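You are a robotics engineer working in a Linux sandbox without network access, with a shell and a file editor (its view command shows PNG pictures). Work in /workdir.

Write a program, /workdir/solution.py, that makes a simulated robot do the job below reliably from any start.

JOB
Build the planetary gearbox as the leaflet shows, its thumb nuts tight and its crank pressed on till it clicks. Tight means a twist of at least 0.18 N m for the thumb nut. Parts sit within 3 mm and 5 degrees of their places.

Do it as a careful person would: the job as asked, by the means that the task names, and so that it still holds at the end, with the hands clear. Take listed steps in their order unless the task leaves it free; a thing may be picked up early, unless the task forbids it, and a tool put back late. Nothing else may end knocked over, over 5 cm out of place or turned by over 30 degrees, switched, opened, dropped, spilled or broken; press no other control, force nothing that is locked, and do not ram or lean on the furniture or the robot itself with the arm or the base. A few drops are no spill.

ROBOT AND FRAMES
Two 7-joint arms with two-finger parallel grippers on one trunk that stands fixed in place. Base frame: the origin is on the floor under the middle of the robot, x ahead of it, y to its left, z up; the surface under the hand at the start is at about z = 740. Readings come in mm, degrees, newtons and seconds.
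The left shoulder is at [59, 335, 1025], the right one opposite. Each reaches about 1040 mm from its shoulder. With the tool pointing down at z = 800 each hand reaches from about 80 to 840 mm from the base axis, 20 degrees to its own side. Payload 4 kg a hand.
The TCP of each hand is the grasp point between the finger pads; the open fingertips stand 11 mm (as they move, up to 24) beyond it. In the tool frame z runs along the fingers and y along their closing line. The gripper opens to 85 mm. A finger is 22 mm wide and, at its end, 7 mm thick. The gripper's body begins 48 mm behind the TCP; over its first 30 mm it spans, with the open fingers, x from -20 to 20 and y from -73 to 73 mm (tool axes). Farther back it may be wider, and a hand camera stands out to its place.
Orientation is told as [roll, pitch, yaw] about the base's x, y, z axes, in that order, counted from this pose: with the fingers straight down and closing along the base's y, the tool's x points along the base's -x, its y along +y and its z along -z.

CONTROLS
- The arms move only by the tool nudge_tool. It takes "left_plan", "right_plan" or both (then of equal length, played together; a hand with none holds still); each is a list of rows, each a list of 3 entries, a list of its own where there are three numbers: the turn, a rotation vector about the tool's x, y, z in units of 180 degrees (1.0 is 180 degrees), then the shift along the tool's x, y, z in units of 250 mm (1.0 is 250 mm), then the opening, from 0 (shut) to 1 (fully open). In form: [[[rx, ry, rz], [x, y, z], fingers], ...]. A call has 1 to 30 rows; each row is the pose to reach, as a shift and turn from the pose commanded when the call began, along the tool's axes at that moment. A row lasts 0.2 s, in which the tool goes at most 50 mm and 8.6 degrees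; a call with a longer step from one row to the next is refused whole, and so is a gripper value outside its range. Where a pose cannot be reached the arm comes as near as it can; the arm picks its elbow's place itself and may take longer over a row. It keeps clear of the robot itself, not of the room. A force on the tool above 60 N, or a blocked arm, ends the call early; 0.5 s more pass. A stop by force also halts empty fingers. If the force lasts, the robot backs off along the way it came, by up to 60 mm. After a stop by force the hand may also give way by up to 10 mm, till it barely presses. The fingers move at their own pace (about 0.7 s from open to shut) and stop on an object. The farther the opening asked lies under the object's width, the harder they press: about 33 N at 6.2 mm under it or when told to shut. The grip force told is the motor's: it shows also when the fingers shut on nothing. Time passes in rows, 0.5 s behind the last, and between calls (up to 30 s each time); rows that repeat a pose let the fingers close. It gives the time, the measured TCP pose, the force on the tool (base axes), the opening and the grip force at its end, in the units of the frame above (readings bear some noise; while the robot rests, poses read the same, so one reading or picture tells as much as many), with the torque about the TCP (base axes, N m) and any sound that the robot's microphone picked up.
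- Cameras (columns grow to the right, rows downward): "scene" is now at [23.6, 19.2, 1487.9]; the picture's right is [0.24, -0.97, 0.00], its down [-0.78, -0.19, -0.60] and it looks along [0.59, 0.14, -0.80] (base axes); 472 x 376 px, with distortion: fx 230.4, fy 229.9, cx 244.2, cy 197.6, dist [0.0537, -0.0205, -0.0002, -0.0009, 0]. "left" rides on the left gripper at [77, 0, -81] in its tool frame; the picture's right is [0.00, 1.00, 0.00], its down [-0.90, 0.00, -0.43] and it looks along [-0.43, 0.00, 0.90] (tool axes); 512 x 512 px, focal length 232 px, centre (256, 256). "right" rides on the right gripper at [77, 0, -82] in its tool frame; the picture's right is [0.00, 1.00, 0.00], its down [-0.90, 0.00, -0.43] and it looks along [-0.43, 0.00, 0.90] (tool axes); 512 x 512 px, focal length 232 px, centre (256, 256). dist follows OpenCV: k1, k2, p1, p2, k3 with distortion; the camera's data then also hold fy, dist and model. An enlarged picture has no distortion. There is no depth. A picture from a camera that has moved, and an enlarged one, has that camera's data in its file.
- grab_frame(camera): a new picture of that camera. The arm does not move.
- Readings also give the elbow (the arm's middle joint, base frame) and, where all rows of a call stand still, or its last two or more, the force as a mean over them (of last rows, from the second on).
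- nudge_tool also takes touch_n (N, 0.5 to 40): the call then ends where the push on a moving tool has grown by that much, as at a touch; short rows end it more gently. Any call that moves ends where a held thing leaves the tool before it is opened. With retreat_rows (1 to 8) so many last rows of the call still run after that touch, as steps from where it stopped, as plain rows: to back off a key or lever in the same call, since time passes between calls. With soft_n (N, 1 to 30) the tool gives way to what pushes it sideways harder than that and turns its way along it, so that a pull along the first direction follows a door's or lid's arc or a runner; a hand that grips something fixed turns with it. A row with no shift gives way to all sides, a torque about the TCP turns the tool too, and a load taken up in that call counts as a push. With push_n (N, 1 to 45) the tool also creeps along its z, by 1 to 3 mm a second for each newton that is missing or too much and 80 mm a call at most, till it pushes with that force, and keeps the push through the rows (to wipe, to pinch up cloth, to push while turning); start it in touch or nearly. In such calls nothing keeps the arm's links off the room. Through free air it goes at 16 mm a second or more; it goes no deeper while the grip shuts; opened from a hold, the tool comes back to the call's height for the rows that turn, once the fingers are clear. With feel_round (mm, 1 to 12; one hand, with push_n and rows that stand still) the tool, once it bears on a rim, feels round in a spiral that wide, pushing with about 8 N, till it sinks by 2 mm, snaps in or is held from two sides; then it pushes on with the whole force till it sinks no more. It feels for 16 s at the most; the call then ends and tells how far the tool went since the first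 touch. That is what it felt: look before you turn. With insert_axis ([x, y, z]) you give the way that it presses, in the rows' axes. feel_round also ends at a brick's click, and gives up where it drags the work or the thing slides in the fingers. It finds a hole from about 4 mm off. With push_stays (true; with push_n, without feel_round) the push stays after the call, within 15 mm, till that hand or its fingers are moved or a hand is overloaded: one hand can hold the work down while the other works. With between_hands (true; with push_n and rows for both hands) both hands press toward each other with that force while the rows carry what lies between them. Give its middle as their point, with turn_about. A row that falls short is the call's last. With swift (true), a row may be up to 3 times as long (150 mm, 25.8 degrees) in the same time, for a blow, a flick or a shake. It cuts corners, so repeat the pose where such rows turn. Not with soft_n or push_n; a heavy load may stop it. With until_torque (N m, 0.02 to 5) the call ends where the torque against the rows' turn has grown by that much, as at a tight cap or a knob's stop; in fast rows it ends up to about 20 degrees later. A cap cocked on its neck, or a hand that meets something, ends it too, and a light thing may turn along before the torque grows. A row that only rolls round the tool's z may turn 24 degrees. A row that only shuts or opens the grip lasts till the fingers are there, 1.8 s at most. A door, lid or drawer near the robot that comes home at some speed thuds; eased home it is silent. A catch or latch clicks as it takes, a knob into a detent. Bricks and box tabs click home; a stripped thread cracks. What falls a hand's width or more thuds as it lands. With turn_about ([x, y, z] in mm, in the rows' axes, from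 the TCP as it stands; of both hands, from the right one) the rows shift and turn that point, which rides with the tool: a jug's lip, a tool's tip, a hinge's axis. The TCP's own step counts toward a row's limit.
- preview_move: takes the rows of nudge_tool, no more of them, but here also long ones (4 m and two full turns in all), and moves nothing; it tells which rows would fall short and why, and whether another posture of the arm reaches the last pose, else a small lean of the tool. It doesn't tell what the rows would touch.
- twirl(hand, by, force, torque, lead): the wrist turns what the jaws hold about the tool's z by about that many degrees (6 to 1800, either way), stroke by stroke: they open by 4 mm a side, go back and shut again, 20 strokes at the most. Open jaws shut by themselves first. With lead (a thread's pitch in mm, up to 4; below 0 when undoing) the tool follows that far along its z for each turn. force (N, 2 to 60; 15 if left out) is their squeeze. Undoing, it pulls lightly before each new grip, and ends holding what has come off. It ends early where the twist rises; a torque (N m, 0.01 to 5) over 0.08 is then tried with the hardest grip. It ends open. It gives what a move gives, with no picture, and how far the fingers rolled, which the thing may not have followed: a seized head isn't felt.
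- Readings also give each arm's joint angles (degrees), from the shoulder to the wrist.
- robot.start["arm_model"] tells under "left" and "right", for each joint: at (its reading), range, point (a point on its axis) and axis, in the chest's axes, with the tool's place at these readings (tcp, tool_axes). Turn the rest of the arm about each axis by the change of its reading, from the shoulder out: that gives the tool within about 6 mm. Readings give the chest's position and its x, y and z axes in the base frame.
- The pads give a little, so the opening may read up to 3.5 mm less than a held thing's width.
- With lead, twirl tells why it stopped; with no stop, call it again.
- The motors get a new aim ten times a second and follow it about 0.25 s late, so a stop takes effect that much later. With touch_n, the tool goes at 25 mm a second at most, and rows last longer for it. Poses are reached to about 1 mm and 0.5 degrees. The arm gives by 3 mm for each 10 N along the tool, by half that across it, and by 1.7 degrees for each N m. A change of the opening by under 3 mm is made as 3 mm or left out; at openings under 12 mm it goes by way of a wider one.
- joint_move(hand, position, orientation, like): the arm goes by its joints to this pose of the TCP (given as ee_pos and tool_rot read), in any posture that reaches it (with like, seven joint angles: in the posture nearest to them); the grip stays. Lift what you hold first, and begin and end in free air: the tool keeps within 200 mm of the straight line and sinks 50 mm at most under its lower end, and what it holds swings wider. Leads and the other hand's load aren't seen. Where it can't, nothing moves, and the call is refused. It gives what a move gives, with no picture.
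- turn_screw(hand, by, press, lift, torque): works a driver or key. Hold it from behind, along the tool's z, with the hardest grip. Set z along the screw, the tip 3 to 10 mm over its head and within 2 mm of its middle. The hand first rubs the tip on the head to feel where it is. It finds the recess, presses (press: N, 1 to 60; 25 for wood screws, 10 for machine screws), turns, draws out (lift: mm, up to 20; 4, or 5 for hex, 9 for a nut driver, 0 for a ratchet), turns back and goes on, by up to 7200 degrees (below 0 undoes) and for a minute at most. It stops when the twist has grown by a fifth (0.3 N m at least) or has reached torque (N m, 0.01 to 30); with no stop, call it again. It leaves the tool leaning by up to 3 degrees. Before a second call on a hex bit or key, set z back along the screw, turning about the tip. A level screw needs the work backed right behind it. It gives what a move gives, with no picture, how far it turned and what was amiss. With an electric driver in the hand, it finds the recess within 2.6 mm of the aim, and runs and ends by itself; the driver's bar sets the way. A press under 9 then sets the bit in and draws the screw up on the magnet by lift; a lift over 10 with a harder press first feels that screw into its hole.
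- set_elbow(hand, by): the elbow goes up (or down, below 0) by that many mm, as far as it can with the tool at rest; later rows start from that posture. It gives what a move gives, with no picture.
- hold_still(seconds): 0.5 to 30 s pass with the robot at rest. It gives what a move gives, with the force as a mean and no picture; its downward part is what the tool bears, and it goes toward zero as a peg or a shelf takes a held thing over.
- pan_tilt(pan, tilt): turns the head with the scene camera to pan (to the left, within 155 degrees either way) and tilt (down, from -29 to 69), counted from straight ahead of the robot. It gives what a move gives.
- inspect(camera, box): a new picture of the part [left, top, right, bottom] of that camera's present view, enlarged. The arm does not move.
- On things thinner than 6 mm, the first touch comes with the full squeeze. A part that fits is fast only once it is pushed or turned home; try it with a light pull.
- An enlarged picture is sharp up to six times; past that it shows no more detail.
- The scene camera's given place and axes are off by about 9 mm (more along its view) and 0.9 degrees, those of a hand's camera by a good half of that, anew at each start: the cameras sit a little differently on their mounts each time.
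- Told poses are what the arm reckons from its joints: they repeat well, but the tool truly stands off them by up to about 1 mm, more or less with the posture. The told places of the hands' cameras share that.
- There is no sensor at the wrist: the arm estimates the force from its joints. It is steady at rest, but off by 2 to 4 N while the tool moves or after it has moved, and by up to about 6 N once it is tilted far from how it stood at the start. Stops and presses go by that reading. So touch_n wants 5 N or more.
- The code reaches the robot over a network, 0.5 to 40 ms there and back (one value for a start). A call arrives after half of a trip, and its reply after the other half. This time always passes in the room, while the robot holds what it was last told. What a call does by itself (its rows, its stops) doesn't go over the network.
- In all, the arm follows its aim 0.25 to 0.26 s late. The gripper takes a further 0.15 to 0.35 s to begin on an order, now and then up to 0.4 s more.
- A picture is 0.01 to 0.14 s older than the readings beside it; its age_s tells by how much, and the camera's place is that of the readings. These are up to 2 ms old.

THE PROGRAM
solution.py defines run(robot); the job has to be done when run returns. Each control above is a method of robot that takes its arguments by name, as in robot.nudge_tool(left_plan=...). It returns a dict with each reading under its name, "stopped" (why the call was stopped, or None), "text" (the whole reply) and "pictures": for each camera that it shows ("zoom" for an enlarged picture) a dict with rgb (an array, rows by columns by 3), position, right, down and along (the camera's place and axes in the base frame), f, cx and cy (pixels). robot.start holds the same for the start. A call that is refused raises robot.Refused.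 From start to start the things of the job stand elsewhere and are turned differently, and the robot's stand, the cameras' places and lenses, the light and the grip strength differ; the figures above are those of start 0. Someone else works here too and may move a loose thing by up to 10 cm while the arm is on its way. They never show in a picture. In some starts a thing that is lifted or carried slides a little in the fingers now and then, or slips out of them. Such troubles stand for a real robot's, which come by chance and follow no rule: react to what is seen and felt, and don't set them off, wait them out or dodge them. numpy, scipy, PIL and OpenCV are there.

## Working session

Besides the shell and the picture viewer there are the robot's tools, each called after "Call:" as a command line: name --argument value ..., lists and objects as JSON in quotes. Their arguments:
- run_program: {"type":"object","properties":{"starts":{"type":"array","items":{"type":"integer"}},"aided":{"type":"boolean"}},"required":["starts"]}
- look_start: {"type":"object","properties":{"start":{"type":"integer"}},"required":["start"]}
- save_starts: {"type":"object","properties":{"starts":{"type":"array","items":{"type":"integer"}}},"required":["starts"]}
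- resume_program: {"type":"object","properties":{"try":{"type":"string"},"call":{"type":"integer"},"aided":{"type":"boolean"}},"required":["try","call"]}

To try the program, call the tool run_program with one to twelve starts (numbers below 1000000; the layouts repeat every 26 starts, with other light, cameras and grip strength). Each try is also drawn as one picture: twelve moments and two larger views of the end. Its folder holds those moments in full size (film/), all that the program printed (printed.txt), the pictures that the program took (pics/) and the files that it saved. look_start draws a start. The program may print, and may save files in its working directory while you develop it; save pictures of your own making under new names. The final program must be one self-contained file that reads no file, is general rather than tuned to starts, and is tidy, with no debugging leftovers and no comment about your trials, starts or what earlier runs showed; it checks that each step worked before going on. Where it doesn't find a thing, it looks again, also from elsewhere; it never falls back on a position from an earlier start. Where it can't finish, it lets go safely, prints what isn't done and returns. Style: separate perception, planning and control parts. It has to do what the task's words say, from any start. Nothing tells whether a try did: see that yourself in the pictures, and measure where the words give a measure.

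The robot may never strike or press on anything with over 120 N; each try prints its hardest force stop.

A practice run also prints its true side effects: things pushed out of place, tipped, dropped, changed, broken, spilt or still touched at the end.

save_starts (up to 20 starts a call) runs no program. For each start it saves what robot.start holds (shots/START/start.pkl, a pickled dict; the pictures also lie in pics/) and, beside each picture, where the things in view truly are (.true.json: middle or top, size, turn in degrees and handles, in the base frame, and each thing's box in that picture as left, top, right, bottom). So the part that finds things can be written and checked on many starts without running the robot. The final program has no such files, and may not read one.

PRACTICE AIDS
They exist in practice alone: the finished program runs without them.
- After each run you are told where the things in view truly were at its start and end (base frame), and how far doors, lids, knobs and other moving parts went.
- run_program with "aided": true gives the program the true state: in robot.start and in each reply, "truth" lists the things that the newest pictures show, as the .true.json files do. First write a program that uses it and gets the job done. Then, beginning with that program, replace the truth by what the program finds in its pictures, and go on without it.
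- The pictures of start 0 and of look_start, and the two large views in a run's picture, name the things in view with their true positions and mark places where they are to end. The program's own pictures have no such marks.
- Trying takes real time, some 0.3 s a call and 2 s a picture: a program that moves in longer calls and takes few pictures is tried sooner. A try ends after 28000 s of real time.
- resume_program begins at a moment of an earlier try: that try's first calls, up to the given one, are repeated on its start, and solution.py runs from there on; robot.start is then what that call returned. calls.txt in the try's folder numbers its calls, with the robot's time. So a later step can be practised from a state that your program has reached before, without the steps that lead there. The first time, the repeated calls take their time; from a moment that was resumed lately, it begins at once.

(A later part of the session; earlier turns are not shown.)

Call:
run_program --starts '[9,10,12,37,27]'

```text
start 9: the program ran to its end; ended at 1811 s after 687 calls; force stops 0; side effects: none; picture: runs/024_start9/film.png
truly, at the start (base frame, mm): gearbox base middle [611.0, 123.0, 772.0], turned -91.0 degrees; large bearing middle [576.0, 234.0, 744.0], turned 149.0 degrees; large bearing middle [693.0, -250.0, 744.0], turned -105.0 degrees; planet carrier middle [468.0, 502.0, 758.0], turned -52.0 degrees; brass bush middle [691.0, -1.0, 751.0], turned -12.0 degrees; planet gear middle [378.0, -41.0, 750.0], turned 165.0 degrees; brass bush middle [659.0, -93.0, 751.0], turned 140.0 degrees; planet gear middle [397.0, -165.0, 750.0], turned -3.0 degrees; brass bush middle [770.0, 216.0, 751.0], turned 46.0 degrees; planet gear middle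 [484.0, -55.0, 750.0], turned -104.0 degrees; sun gear middle [615.0, -193.0, 764.0], turned -133.0 degrees; ring gear middle [425.0, 328.0, 754.0], turned 174.0 degrees; spacer middle [779.0, -51.0, 746.0], turned 116.0 degrees; spacer middle [616.0, -108.0, 746.0], turned -12.0 degrees; spacer middle [539.0, -87.0, 746.0], turned -177.0 degrees; top bridge middle [688.0, 410.0, 744.0], turned 8.0 degrees
truly, at the end (base frame, mm): gearbox base middle [611.0, 124.0, 772.0], turned -91.0 degrees; large bearing middle [603.0, 124.0, 754.0], turned -168.0 degrees; large bearing middle [603.0, 124.0, 797.0], turned 179.0 degrees; planet carrier middle [596.0, 124.0, 769.0], turned -91.0 degrees; brass bush middle [618.0, 98.0, 774.0], turned 30.0 degrees; planet gear middle [618.0, 98.0, 775.0], turned 164.0 degrees; brass bush middle [574.0, 124.0, 774.0], turned -175.0 degrees; planet gear middle [574.0, 124.0, 775.0], turned 43.0 degrees; brass bush middle [619.0, 150.0, 774.0], turned 30.0 degrees; planet gear middle [619.0, 150.0, 775.0], turned -46.0 degrees; sun gear middle [603.0, 124.0, 787.0], turned -31.0 degrees; ring gear middle [599.0, 117.0, 763.0], turned 149.0 degrees; spacer middle [572.0, 71.0, 783.0], turned 131.0 degrees; spacer middle [574.0, 178.0, 783.0], turned 1.0 degrees; top bridge middle [596.0, 138.0, 793.0], turned 29.0 degrees; thumb nut middle [665.0, 122.0, 804.0], turned -111.0 degrees
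The gearbox is built.

start 10: the program ran to its end; ended at 2050 s after 821 calls; force stops 0; side effects: gb crank is still touched; picture: runs/024_start10/film.png
truly, at the start (base frame, mm): gearbox base middle [457.0, 54.0, 772.0], turned -174.0 degrees; large bearing middle [376.0, -132.0, 744.0], turned -100.0 degrees; large bearing middle [708.0, -227.0, 744.0], turned -90.0 degrees; planet carrier middle [774.0, 391.0, 758.0], turned 56.0 degrees; planet gear middle [628.0, -202.0, 750.0], turned -13.0 degrees; brass bush middle [635.0, 60.0, 751.0], turned -129.0 degrees; planet gear middle [548.0, -162.0, 750.0], turned 128.0 degrees; brass bush middle [676.0, 58.0, 751.0], turned 98.0 degrees; planet gear middle [621.0, -47.0, 750.0], turned 136.0 degrees; sun gear middle [915.0, -219.0, 764.0], turned -29.0 degrees; ring gear middle [491.0, 278.0, 754.0], turned 46.0 degrees; spacer middle [655.0, -287.0, 746.0], turned -106.0 degrees; spacer middle [794.0, -219.0, 746.0], turned -60.0 degrees; spacer middle [553.0, -224.0, 746.0], turned 157.0 degrees; top bridge middle [688.0, 183.0, 744.0], turned -68.0 degrees; thumb nut middle [768.0, -139.0, 747.0], turned -174.0 degrees
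truly, at the end (base frame, mm): gearbox base middle [458.0, 54.0, 772.0], turned -177.0 degrees; large bearing middle [458.0, 62.0, 754.0], turned -81.0 degrees; large bearing middle [458.0, 62.0, 797.0], turned -41.0 degrees; planet carrier middle [452.0, 57.0, 769.0], turned -56.0 degrees; planet gear middle [456.0, 92.0, 775.0], turned 15.0 degrees; brass bush middle [434.0, 45.0, 774.0], turned -127.0 degrees; planet gear middle [485.0, 49.0, 775.0], turned 136.0 degrees; brass bush middle [485.0, 48.0, 774.0], turned 82.0 degrees; planet gear middle [434.0, 45.0, 775.0], turned -164.0 degrees; sun gear middle [458.0, 62.0, 787.0], turned -53.0 degrees; ring gear middle [451.0, 66.0, 763.0], turned 63.0 degrees; spacer middle [511.0, 95.0, 783.0], turned -29.0 degrees; spacer middle [404.0, 90.0, 783.0], turned 47.0 degrees; spacer middle [461.0, 0.0, 783.0], turned -140.0 degrees; top bridge middle [472.0, 70.0, 793.0], turned -58.0 degrees; thumb nut middle [510.0, 95.0, 804.0], turned -178.0 degrees
planet gear 1: the fingers missed the planet gear
sun gear: there is no way to take the sun gear
crank: the left arm fell short of its goal
crank: the left arm refused: row 1 steps farther than a row can; nothing moved
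the left arm refused: it found no way there; nothing moved
the left arm refused: it found no way there; nothing moved
the left arm refused: it found no way there; nothing moved
Stopped, because there is no place to put the crank down. Not done: crank.
the left arm refused: it found no way there; nothing moved
the left arm refused: it found no way there; nothing moved
the left arm refused: it found no way there; nothing moved

start 12: the program ran to its end; ended at 1821 s after 690 calls; force stops 0; side effects: none; picture: runs/024_start12/film.png
truly, at the start (base frame, mm): gearbox base middle [612.0, 226.0, 772.0], turned 87.0 degrees; large bearing middle [324.0, -114.0, 744.0], turned -145.0 degrees; large bearing middle [718.0, -40.0, 744.0], turned -93.0 degrees; planet carrier middle [450.0, 449.0, 758.0], turned 107.0 degrees; brass bush middle [547.0, -89.0, 751.0], turned 152.0 degrees; planet gear middle [588.0, -190.0, 750.0], turned -46.0 degrees; brass bush middle [476.0, -88.0, 751.0], turned -129.0 degrees; planet gear middle [654.0, 53.0, 750.0], turned -105.0 degrees; brass bush middle [731.0, 257.0, 751.0], turned 88.0 degrees; planet gear middle [385.0, 74.0, 750.0], turned -159.0 degrees; sun gear middle [515.0, -12.0, 764.0], turned 95.0 degrees; ring gear middle [411.0, 286.0, 754.0], turned 139.0 degrees; spacer middle [382.0, -34.0, 746.0], turned -93.0 degrees; spacer middle [494.0, -179.0, 746.0], turned 173.0 degrees; spacer middle [426.0, 8.0, 746.0], turned -47.0 degrees; top bridge middle [647.0, 413.0, 744.0], turned -23.0 degrees
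truly, at the end (base frame, mm): gearbox base middle [613.0, 225.0, 772.0], turned 86.0 degrees; large bearing middle [621.0, 225.0, 797.0], turned -36.0 degrees; planet carrier middle [616.0, 219.0, 769.0], turned -40.0 degrees; brass bush middle [602.0, 202.0, 774.0], turned -175.0 degrees; planet gear middle [650.0, 219.0, 775.0], turned 26.0 degrees; brass bush middle [611.0, 253.0, 774.0], turned -90.0 degrees; planet gear middle [601.0, 202.0, 775.0], turned -35.0 degrees; brass bush middle [651.0, 219.0, 774.0], turned -141.0 degrees; planet gear middle [611.0, 253.0, 775.0], turned -154.0 degrees; sun gear middle [621.0, 225.0, 787.0], turned 147.0 degrees; ring gear middle [613.0, 225.0, 763.0], turned 86.0 degrees; spacer middle [560.0, 229.0, 783.0], turned -52.0 degrees; spacer middle [655.0, 276.0, 783.0], turned -131.0 degrees; spacer middle [649.0, 170.0, 783.0], turned -20.0 degrees; top bridge middle [630.0, 238.0, 793.0], turned -34.0 degrees; thumb nut middle [559.0, 229.0, 804.0], turned -90.0 degrees
carrier: the carrier does not go onto its seat
The gearbox is built.

start 37: the program ran to its end; ended at 1901 s after 718 calls; force stops 0; side effects: none; picture: runs/024_start37/film.png
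truly, at the start (base frame, mm): gearbox base middle [646.0, 133.0, 772.0], turned -80.0 degrees; large bearing middle [510.0, 173.0, 744.0], turned 68.0 degrees; large bearing middle [655.0, 10.0, 744.0], turned -173.0 degrees; planet carrier middle [602.0, 520.0, 758.0], turned 92.0 degrees; brass bush middle [711.0, -29.0, 751.0], turned 179.0 degrees; planet gear middle [527.0, -141.0, 750.0], turned -132.0 degrees; brass bush middle [467.0, -142.0, 751.0], turned -145.0 degrees; planet gear middle [752.0, -172.0, 750.0], turned 126.0 degrees; brass bush middle [773.0, 178.0, 751.0], turned -148.0 degrees; planet gear middle [694.0, -275.0, 750.0], turned -43.0 degrees; sun gear middle [486.0, 99.0, 764.0], turned 178.0 degrees; ring gear middle [601.0, 350.0, 754.0], turned -98.0 degrees; spacer middle [669.0, -51.0, 746.0], turned -21.0 degrees; spacer middle [460.0, 187.0, 746.0], turned 52.0 degrees; spacer middle [689.0, -212.0, 746.0], turned 63.0 degrees; top bridge middle [785.0, 331.0, 744.0], turned -70.0 degrees
truly, at the end (base frame, mm): gearbox base middle [648.0, 134.0, 772.0], turned -82.0 degrees; large bearing middle [640.0, 133.0, 754.0], turned 76.0 degrees; large bearing middle [640.0, 133.0, 797.0], turned -164.0 degrees; planet carrier middle [644.0, 127.0, 769.0], turned 38.0 degrees; brass bush middle [610.0, 129.0, 774.0], turned -132.0 degrees; planet gear middle [658.0, 110.0, 775.0], turned -98.0 degrees; brass bush middle [658.0, 110.0, 774.0], turned -112.0 degrees; planet gear middle [651.0, 161.0, 775.0], turned 112.0 degrees; brass bush middle [651.0, 161.0, 774.0], turned -153.0 degrees; planet gear middle [610.0, 129.0, 775.0], turned 22.0 degrees; sun gear middle [640.0, 133.0, 787.0], turned 158.0 degrees; ring gear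 middle [648.0, 134.0, 763.0], turned -82.0 degrees; spacer middle [602.0, 182.0, 783.0], turned 31.0 degrees; spacer middle [701.0, 142.0, 783.0], turned 60.0 degrees; spacer middle [616.0, 75.0, 783.0], turned 96.0 degrees; top bridge middle [655.0, 135.0, 793.0], turned -82.0 degrees
The gearbox is built.

start 27: the program ran to its end; ended at 3220 s after 1292 calls; force stops 0; side effects: none; picture: runs/024_start27/film.png
truly, at the start (base frame, mm): gearbox base middle [477.0, 76.0, 772.0], turned -4.0 degrees; large bearing middle [645.0, 114.0, 744.0], turned 158.0 degrees; large bearing middle [765.0, -22.0, 744.0], turned -170.0 degrees; planet carrier middle [650.0, 414.0, 758.0], turned -3.0 degrees; brass bush middle [369.0, -237.0, 751.0], turned 5.0 degrees; planet gear middle [782.0, -165.0, 750.0], turned -6.0 degrees; brass bush middle [615.0, 164.0, 751.0], turned 165.0 degrees; planet gear middle [669.0, -296.0, 750.0], turned -87.0 degrees; brass bush middle [611.0, 65.0, 751.0], turned -54.0 degrees; planet gear middle [557.0, -222.0, 750.0], turned 28.0 degrees; sun gear middle [698.0, -129.0, 764.0], turned 104.0 degrees; ring gear middle [567.0, 276.0, 754.0], turned -73.0 degrees; spacer middle [487.0, -70.0, 746.0], turned 41.0 degrees; spacer middle [614.0, -159.0, 746.0], turned 116.0 degrees; spacer middle [743.0, 131.0, 746.0], turned 88.0 degrees; top bridge middle [726.0, 273.0, 744.0], turned -83.0 degrees
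truly, at the end (base frame, mm): gearbox base middle [477.0, 77.0, 772.0], turned -5.0 degrees; large bearing middle [476.0, 69.0, 754.0], turned 154.0 degrees; large bearing middle [476.0, 69.0, 797.0], turned -129.0 degrees; planet carrier middle [476.0, 62.0, 769.0], turned -5.0 degrees; brass bush middle [474.0, 39.0, 774.0], turned 30.0 degrees; planet gear middle [473.0, 39.0, 775.0], turned -19.0 degrees; brass bush middle [503.0, 82.0, 774.0], turned 161.0 degrees; planet gear middle [452.0, 86.0, 775.0], turned -48.0 degrees; brass bush middle [452.0, 86.0, 774.0], turned -59.0 degrees; planet gear middle [503.0, 81.0, 775.0], turned 132.0 degrees; sun gear middle [476.0, 69.0, 787.0], turned 173.0 degrees; ring gear middle [483.0, 65.0, 763.0], turned -125.0 degrees; spacer middle [481.0, 131.0, 783.0], turned 50.0 degrees; spacer middle [527.0, 34.0, 783.0], turned 172.0 degrees; spacer middle [420.0, 42.0, 783.0], turned 69.0 degrees; top bridge middle [477.0, 84.0, 793.0], turned -5.0 degrees
bush 3: the fingers missed the bush
sun gear: the sun gear slipped out of the fingers
crank: the crank slipped out of the fingers
crank: no crank is in sight
crank: no crank is in sight
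crank: no crank is in sight
crank: no crank is in sight
crank: no crank is in sight
crank: no crank is in sight
crank: no crank is in sight
crank: no crank is in sight
Stopped, because crank: no crank is in sight. Not done: crank.
```

```bash
cd /workdir; python3 dev/sum.py 024 | awk '!s[$0]++' | grep "==\|<\|LF\|FR\|\.\.\|crank" | cut -c1-260; echo; grep -n -A32 "STEP crank" runs/024_start10/log.txt | cut -c1-220 | head -60
```

```text
== 024_start10
planet 1 @218: Tl <the fingers missed the planet gear>
sun @323: <there is no way to take the sun gear>
crank @722: Tr D. Tl45 <the left arm fell short of its goal>
crank @757: Tl45 D <the left arm refused: row 1 steps farther than a row can; nothing moved> D <it found no way there; nothing moved> D <it found no way there; nothing moved> D <it found no way there; nothing moved> <crank.> D <it found no way there; nothing m
== 024_start12
carrier @110: Tl LT1.1 h(0.75 1.6) LT0.2 h(0.75 4.0) <the carrier does not go onto its seat> D h(0.75 4.1)
crank @637: Tl45 D. Tl h(0.59 0.4) LT-0.3 h(0.58 0.1) on(0.58 0.6) SNAP <!! The gearbox is built.>
== 024_start27
bush 3 @170: Tr D. Tl <the fingers missed the bush>
sun @346: Tr D <the sun gear slipped out of the fingers>
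crank @652: Tr45 D h(0.68 1.8) Tl <the crank slipped out of the fingers> on(0.29 -0.8) on(0.23 -1.2) on(0.20 -1.3)
crank @758: <no crank is in sight> on(0.29 -0.8) on(0.25 -1.2) on(0.20 -1.2)
crank @833: <no crank is in sight> on(0.34 9.3) on(0.24 1.0) on(0.20 -1.3)
crank @908: <no crank is in sight> on(0.30 1.3) on(0.24 -1.2) on(0.19 1.3)
crank @983: <no crank is in sight> on(0.30 1.4) on(0.25 -1.2) on(0.20 -1.2)
crank @1059: <no crank is in sight> on(0.32 1.0) on(0.25 -0.9) on(0.20 -1.3)
crank @1129: <no crank is in sight> on(0.32 -0.9) on(0.25 -1.2) on(0.19 -1.4)
crank @1206: <no crank is in sight> on(0.28 -1.4) on(0.23 -1.2) on(0.22 -0.8)
crank @1286: <no crank is in sight> <no crank is in sight. Not done: crank.>
== 024_start37
planet 3 @295: Tr D. Tl.... LT-0.6 on(0.81 0.1)
crank @644: Tl24 D h(0.59 0.2). Tr45 D. Tl LT0.6 on(0.66 0.7) SNAP <!! The gearbox is built.>
== 024_start9
crank @616: Tr D h(0.59 0.2). Tl45 D. Tl LT0.2 on(0.62 -0.2). SNAP <!! The gearbox is built.>

415:STEP crank call 722 clock 1885.8 cpu 263
416-   fit #174 group [457.85  62.11 740.03] yaw -177.4 lean 0.2 sup 0.79 d [-0.17 -0.13  0.25] [-0.2 -0.1  0.1]
417-   fit #174 group [457.85  62.11 740.03] yaw -177.1 lean 0.2 sup 0.80 d [0. 0. 0.] [ 0.  -0.   0.3]
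418-   fit #175 group [457.51  62.42 762.71] yaw -172.9 lean 0.0 sup 0.79 d [ 0.04 -0.1  -0.02] [0.  0.  0.1]
419-  take right crank [ 652.94 -335.17  749.9 ] yaw -105.0 lean 90.0 tilt 0 wrist [588.  51.  80.]
420-   fit #176 crank [ 652.79 -334.95  749.9 ] yaw -105.1 lean 90.0 sup 0.71 d [-0.14 -0.97  0.  ] [ 0.   0.  -0.1]
421-     fingers 0 -> 14.1 at [ 645.8 -333.1  767.1] force [1.7, 0.5, 0.6]
422-  set down [ 388.5  -106.65  749.9 ] yaw -105.0 lean 90.0 wrist [395.  26.  44.]
423-   held #177 crank sup 0.78 d [ 0.08 -0.16 -0.02] [-0.   0.1 -0.9]
424-     stop stopped in row 6 (right hand): touch [ 382.1 -105.5  766.9] [2.2, 0.0, 1.1] w 14.1 {}
425-     fingers 26 -> 26.1 at [ 382.1 -105.5  766.9] force [2.3, 0.2, 0.7]
426-  take left crank [ 388.76 -107.11  749.9 ] yaw -105.0 lean 90.0 tilt 45 wrist [437.  42. -27.]
427-!! crank: the left arm fell short of its goal
428:STEP crank call 757 clock 1977.6 cpu 271
429-   fit #178 group [458.19  62.16 740.05] yaw -177.5 lean 0.3 sup 0.79 d [ 0.43 -0.06  0.01] [-0.2 -0.2 -0.1]
430-   fit #178 group [458.19  62.16 740.05] yaw -177.5 lean 0.3 sup 0.80 d [0. 0. 0.] [0. 0. 0.]
431-   fit #179 group [457.76  62.57 762.76] yaw -173.1 lean 0.0 sup 0.77 d [-0.01 -0.04  0.02] [ 0.   0.  -0.1]
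432-  take left crank [ 388.76 -107.11  749.9 ] yaw -105.0 lean 90.0 tilt 45 wrist [437.  42. -27.]
433-   fit #180 crank [ 389.61 -106.69  749.9 ] yaw -106.1 lean 90.0 sup 0.51 d [ 0.84 -0.78  0.  ] [-0.   0.  -1.1]
434-     fingers 0 -> 13.5 at [ 351.1 -135.1  766.3] force [0.6, 1.1, 1.9]
435-  set down [594.14  -4.25 740.  ] yaw 15.0 lean 0.0 wrist [ 499.   37. -136.]
436-!! crank: the left arm refused: row 1 steps farther than a row can; nothing moved
437-  set down [593.59 -40.62 740.  ] yaw 2.1 lean 0.0 wrist [ 557.   44. -125.]
438-!! the left arm refused: it found no way there; nothing moved
439-  set down [593.58 -40.29 740.  ] yaw 1.0 lean 0.0 wrist [ 562.   45. -124.]
440-!! the left arm refused: it found no way there; nothing moved
441-  set down [593.59 -39.24 740.  ] yaw -2.6 lean 0.0 wrist [ 576.   49. -122.]
442-!! the left arm refused: it found no way there; nothing moved
443-!! Stopped, because there is no place to put the crank down. Not done: crank.
444-  set down [593.6  -39.04 740.  ] yaw -3.3 lean 0.0 wrist [ 579.   49. -122.]
445-!! the left arm refused: it found no way there; nothing moved
446-  set down [593.6  -39.07 740.  ] yaw -3.3 lean 0.0 wrist [ 579.   49. -122.]
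447-!! the left arm refused: it found no way there; nothing moved
448-  set down [593.61 -38.88 740.  ] yaw -3.9 lean 0.0 wrist [ 581.   50. -122.]
449-!! the left arm refused: it found no way there; nothing moved
450-END cpu 278
```

```bash
cd /workdir && grep -n -B9 -A4 "slipped" runs/024_start27/log.txt | cut -c1-330; grep -n "left the tool" runs/024_start27/calls.txt | head
```

```text
194-   fit #87 group [476.61  68.17 739.46] yaw -3.8 lean 0.3 sup 0.72 d [-0.19 -0.26  0.11] [-0.3 -0.1 -0.2]
195-   fit #87 group [476.61  68.17 739.46] yaw -3.7 lean 0.3 sup 0.68 d [0. 0. 0.] [ 0.  -0.   0.1]
196-   onpin #88 planet gear sup 0.76 d [ 0.2  -0.01  0.45] [0.3 0.1 0.7]
197-STEP sun gear call 346 clock 644.4 cpu 113
198-  take right sun gear [ 697.94 -128.92  740.  ] yaw -15.6 lean 0.0 tilt 0 wrist [673.  69.   4.]
199-   fit #89 sun gear [ 698.33 -128.89  740.  ] yaw -15.4 lean 0.0 sup 0.69 d [0.39 0.03 0.  ] [0.  0.  0.2]
200-     fingers 0 -> 11.6 at [ 698.7 -129.   790.8] force [0.8, 0.7, 0.6]
201-  set down [330.  40. 740.] yaw 14.4 lean 0.0 wrist [464.  37.  -1.]
202-     stop stopped in row 23 (right hand): the held thing left the tool [329.5  38.9 875.2] [2.0, -0.3, 1.0] w 0.0 {}
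203:!! sun gear: the sun gear slipped out of the fingers
204-  bench: bearing 765,-22 l0 r0.60; bridge 702,282 l0 r0.87; crank 631,-72 l90 r0.80; gearbox 477,76 l0 r1.00; ring gear 553,279 l0 r0.88; spacer 486,-70 l0 r0.69; spacer 614,-159 l0 r0.78; spacer 743,130 l0 r0.69; spacer 565,-384 l0 r0.43; sun gear 335,36 l0 r0.67; thumb nut 501,-118 l0 r0.67; thumb nut 558,-138 l0 r0.63; th
205-STEP sun gear call 361 clock 679.1 cpu 121
206-  take left sun gear [335.05  35.98 740.  ] yaw 11.1 lean 0.0 tilt 0 wrist [410.  31.   6.]
207-   fit #91 sun gear [335.53  35.67 740.  ] yaw 11.4 lean 0.0 sup 0.66 d [ 0.48 -0.31  0.  ] [0.  0.  0.3]
--
403-  set down [613.58 183.97 740.  ] yaw 102.6 lean 0.0 wrist [ 575.   27. -112.]
404-   held #170 crank sup 0.68 d [-1.79 -0.38  0.04] [-0.1 -0.1 -1. ]
405-     miss [0.69 0.32 3.39] rows 6 {'touch_n': 6} force [1.2, 0.3, 5.9] t 1836.0
406-     miss [-0.65 -0.36 -2.61] rows 1 {} force [0.9, 1.0, 3.3] t 1836.8
407-     fingers 26 -> 26.0 at [588.3 213.3 773.7] force [0.9, 0.9, 1.8]
408-  take left crank [614.02 184.02 740.  ] yaw 102.6 lean 0.0 tilt 0 wrist [575.  50. 117.]
409-   fit #171 crank [613.3  184.63 740.  ] yaw 102.9 lean 0.0 sup 0.57 d [0.48 0.61 0.  ] [0.  0.  0.3]
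410-     fingers 0 -> 20.0 at [613.5 184.6 767.8] force [-0.2, 1.0, -0.3]
411-     stop stopped in row 11 (left hand): the held thing left the tool [511.5  99.4 854.4] [0.3, 0.9, -1.5] w 0.0 {}
412:!! crank: the crank slipped out of the fingers
413-  bench: gearbox 477,77 l0 r1.00; spacer 565,-384 l0 r0.43
414-   fit #173 group [475.99  68.62 739.87] yaw -4.5 lean 0.3 sup 0.71 d [-0.24 -0.23 -0.13] [-0.2 -0.3  0. ]
415-   fit #173 group [475.99  68.62 739.87] yaw -4.7 lean 0.3 sup 0.66 d [0. 0. 0.] [ 0.   0.  -0.1]
416-   onpin #174 crank sup 0.29 d [ 0.06 -0.15 -0.8 ] [-0.2 -0.2 11.5]
```

```bash
cd /workdir; wc -l src/*.py; ls dev; ls runs | tail -12
```

```text
   124 src/a_head.py
   193 src/b_solids.py
   230 src/c_kit.py
   175 src/d_fit.py
   322 src/e_spot.py
   448 src/f_plan.py
   140 src/g_control.py
   471 src/h_job.py
  2103 total
base0.py
base1.py
build.py
cal11.npy
cal11read.npy
debug.py
ed.py
f1.py
f2.py
f3.py
g0.py
g1.py
g2.py
g3.py
g4.py
g5.py
h1.py
map.py
mosaic.py
ov.py
ov2.py
pf.py
rec.py
s1.py
s2.py
s3.py
s4.py
shapes_p.py
sheet.py
st.py
sum.py
t_a.py
t_absent.py
t_b.py
t_c.py
t_d.py
t_e.py
t_f.py
t_g.py
t_h.py
t_refit.py
v.py
x1.py
x2.py
x3.py
x4.py
x_drop.py
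020_start4
020_start5
020_start7
020_start8
021_start4
022_start3
023_start4
024_start10
024_start12
024_start27
024_start37
024_start9
```

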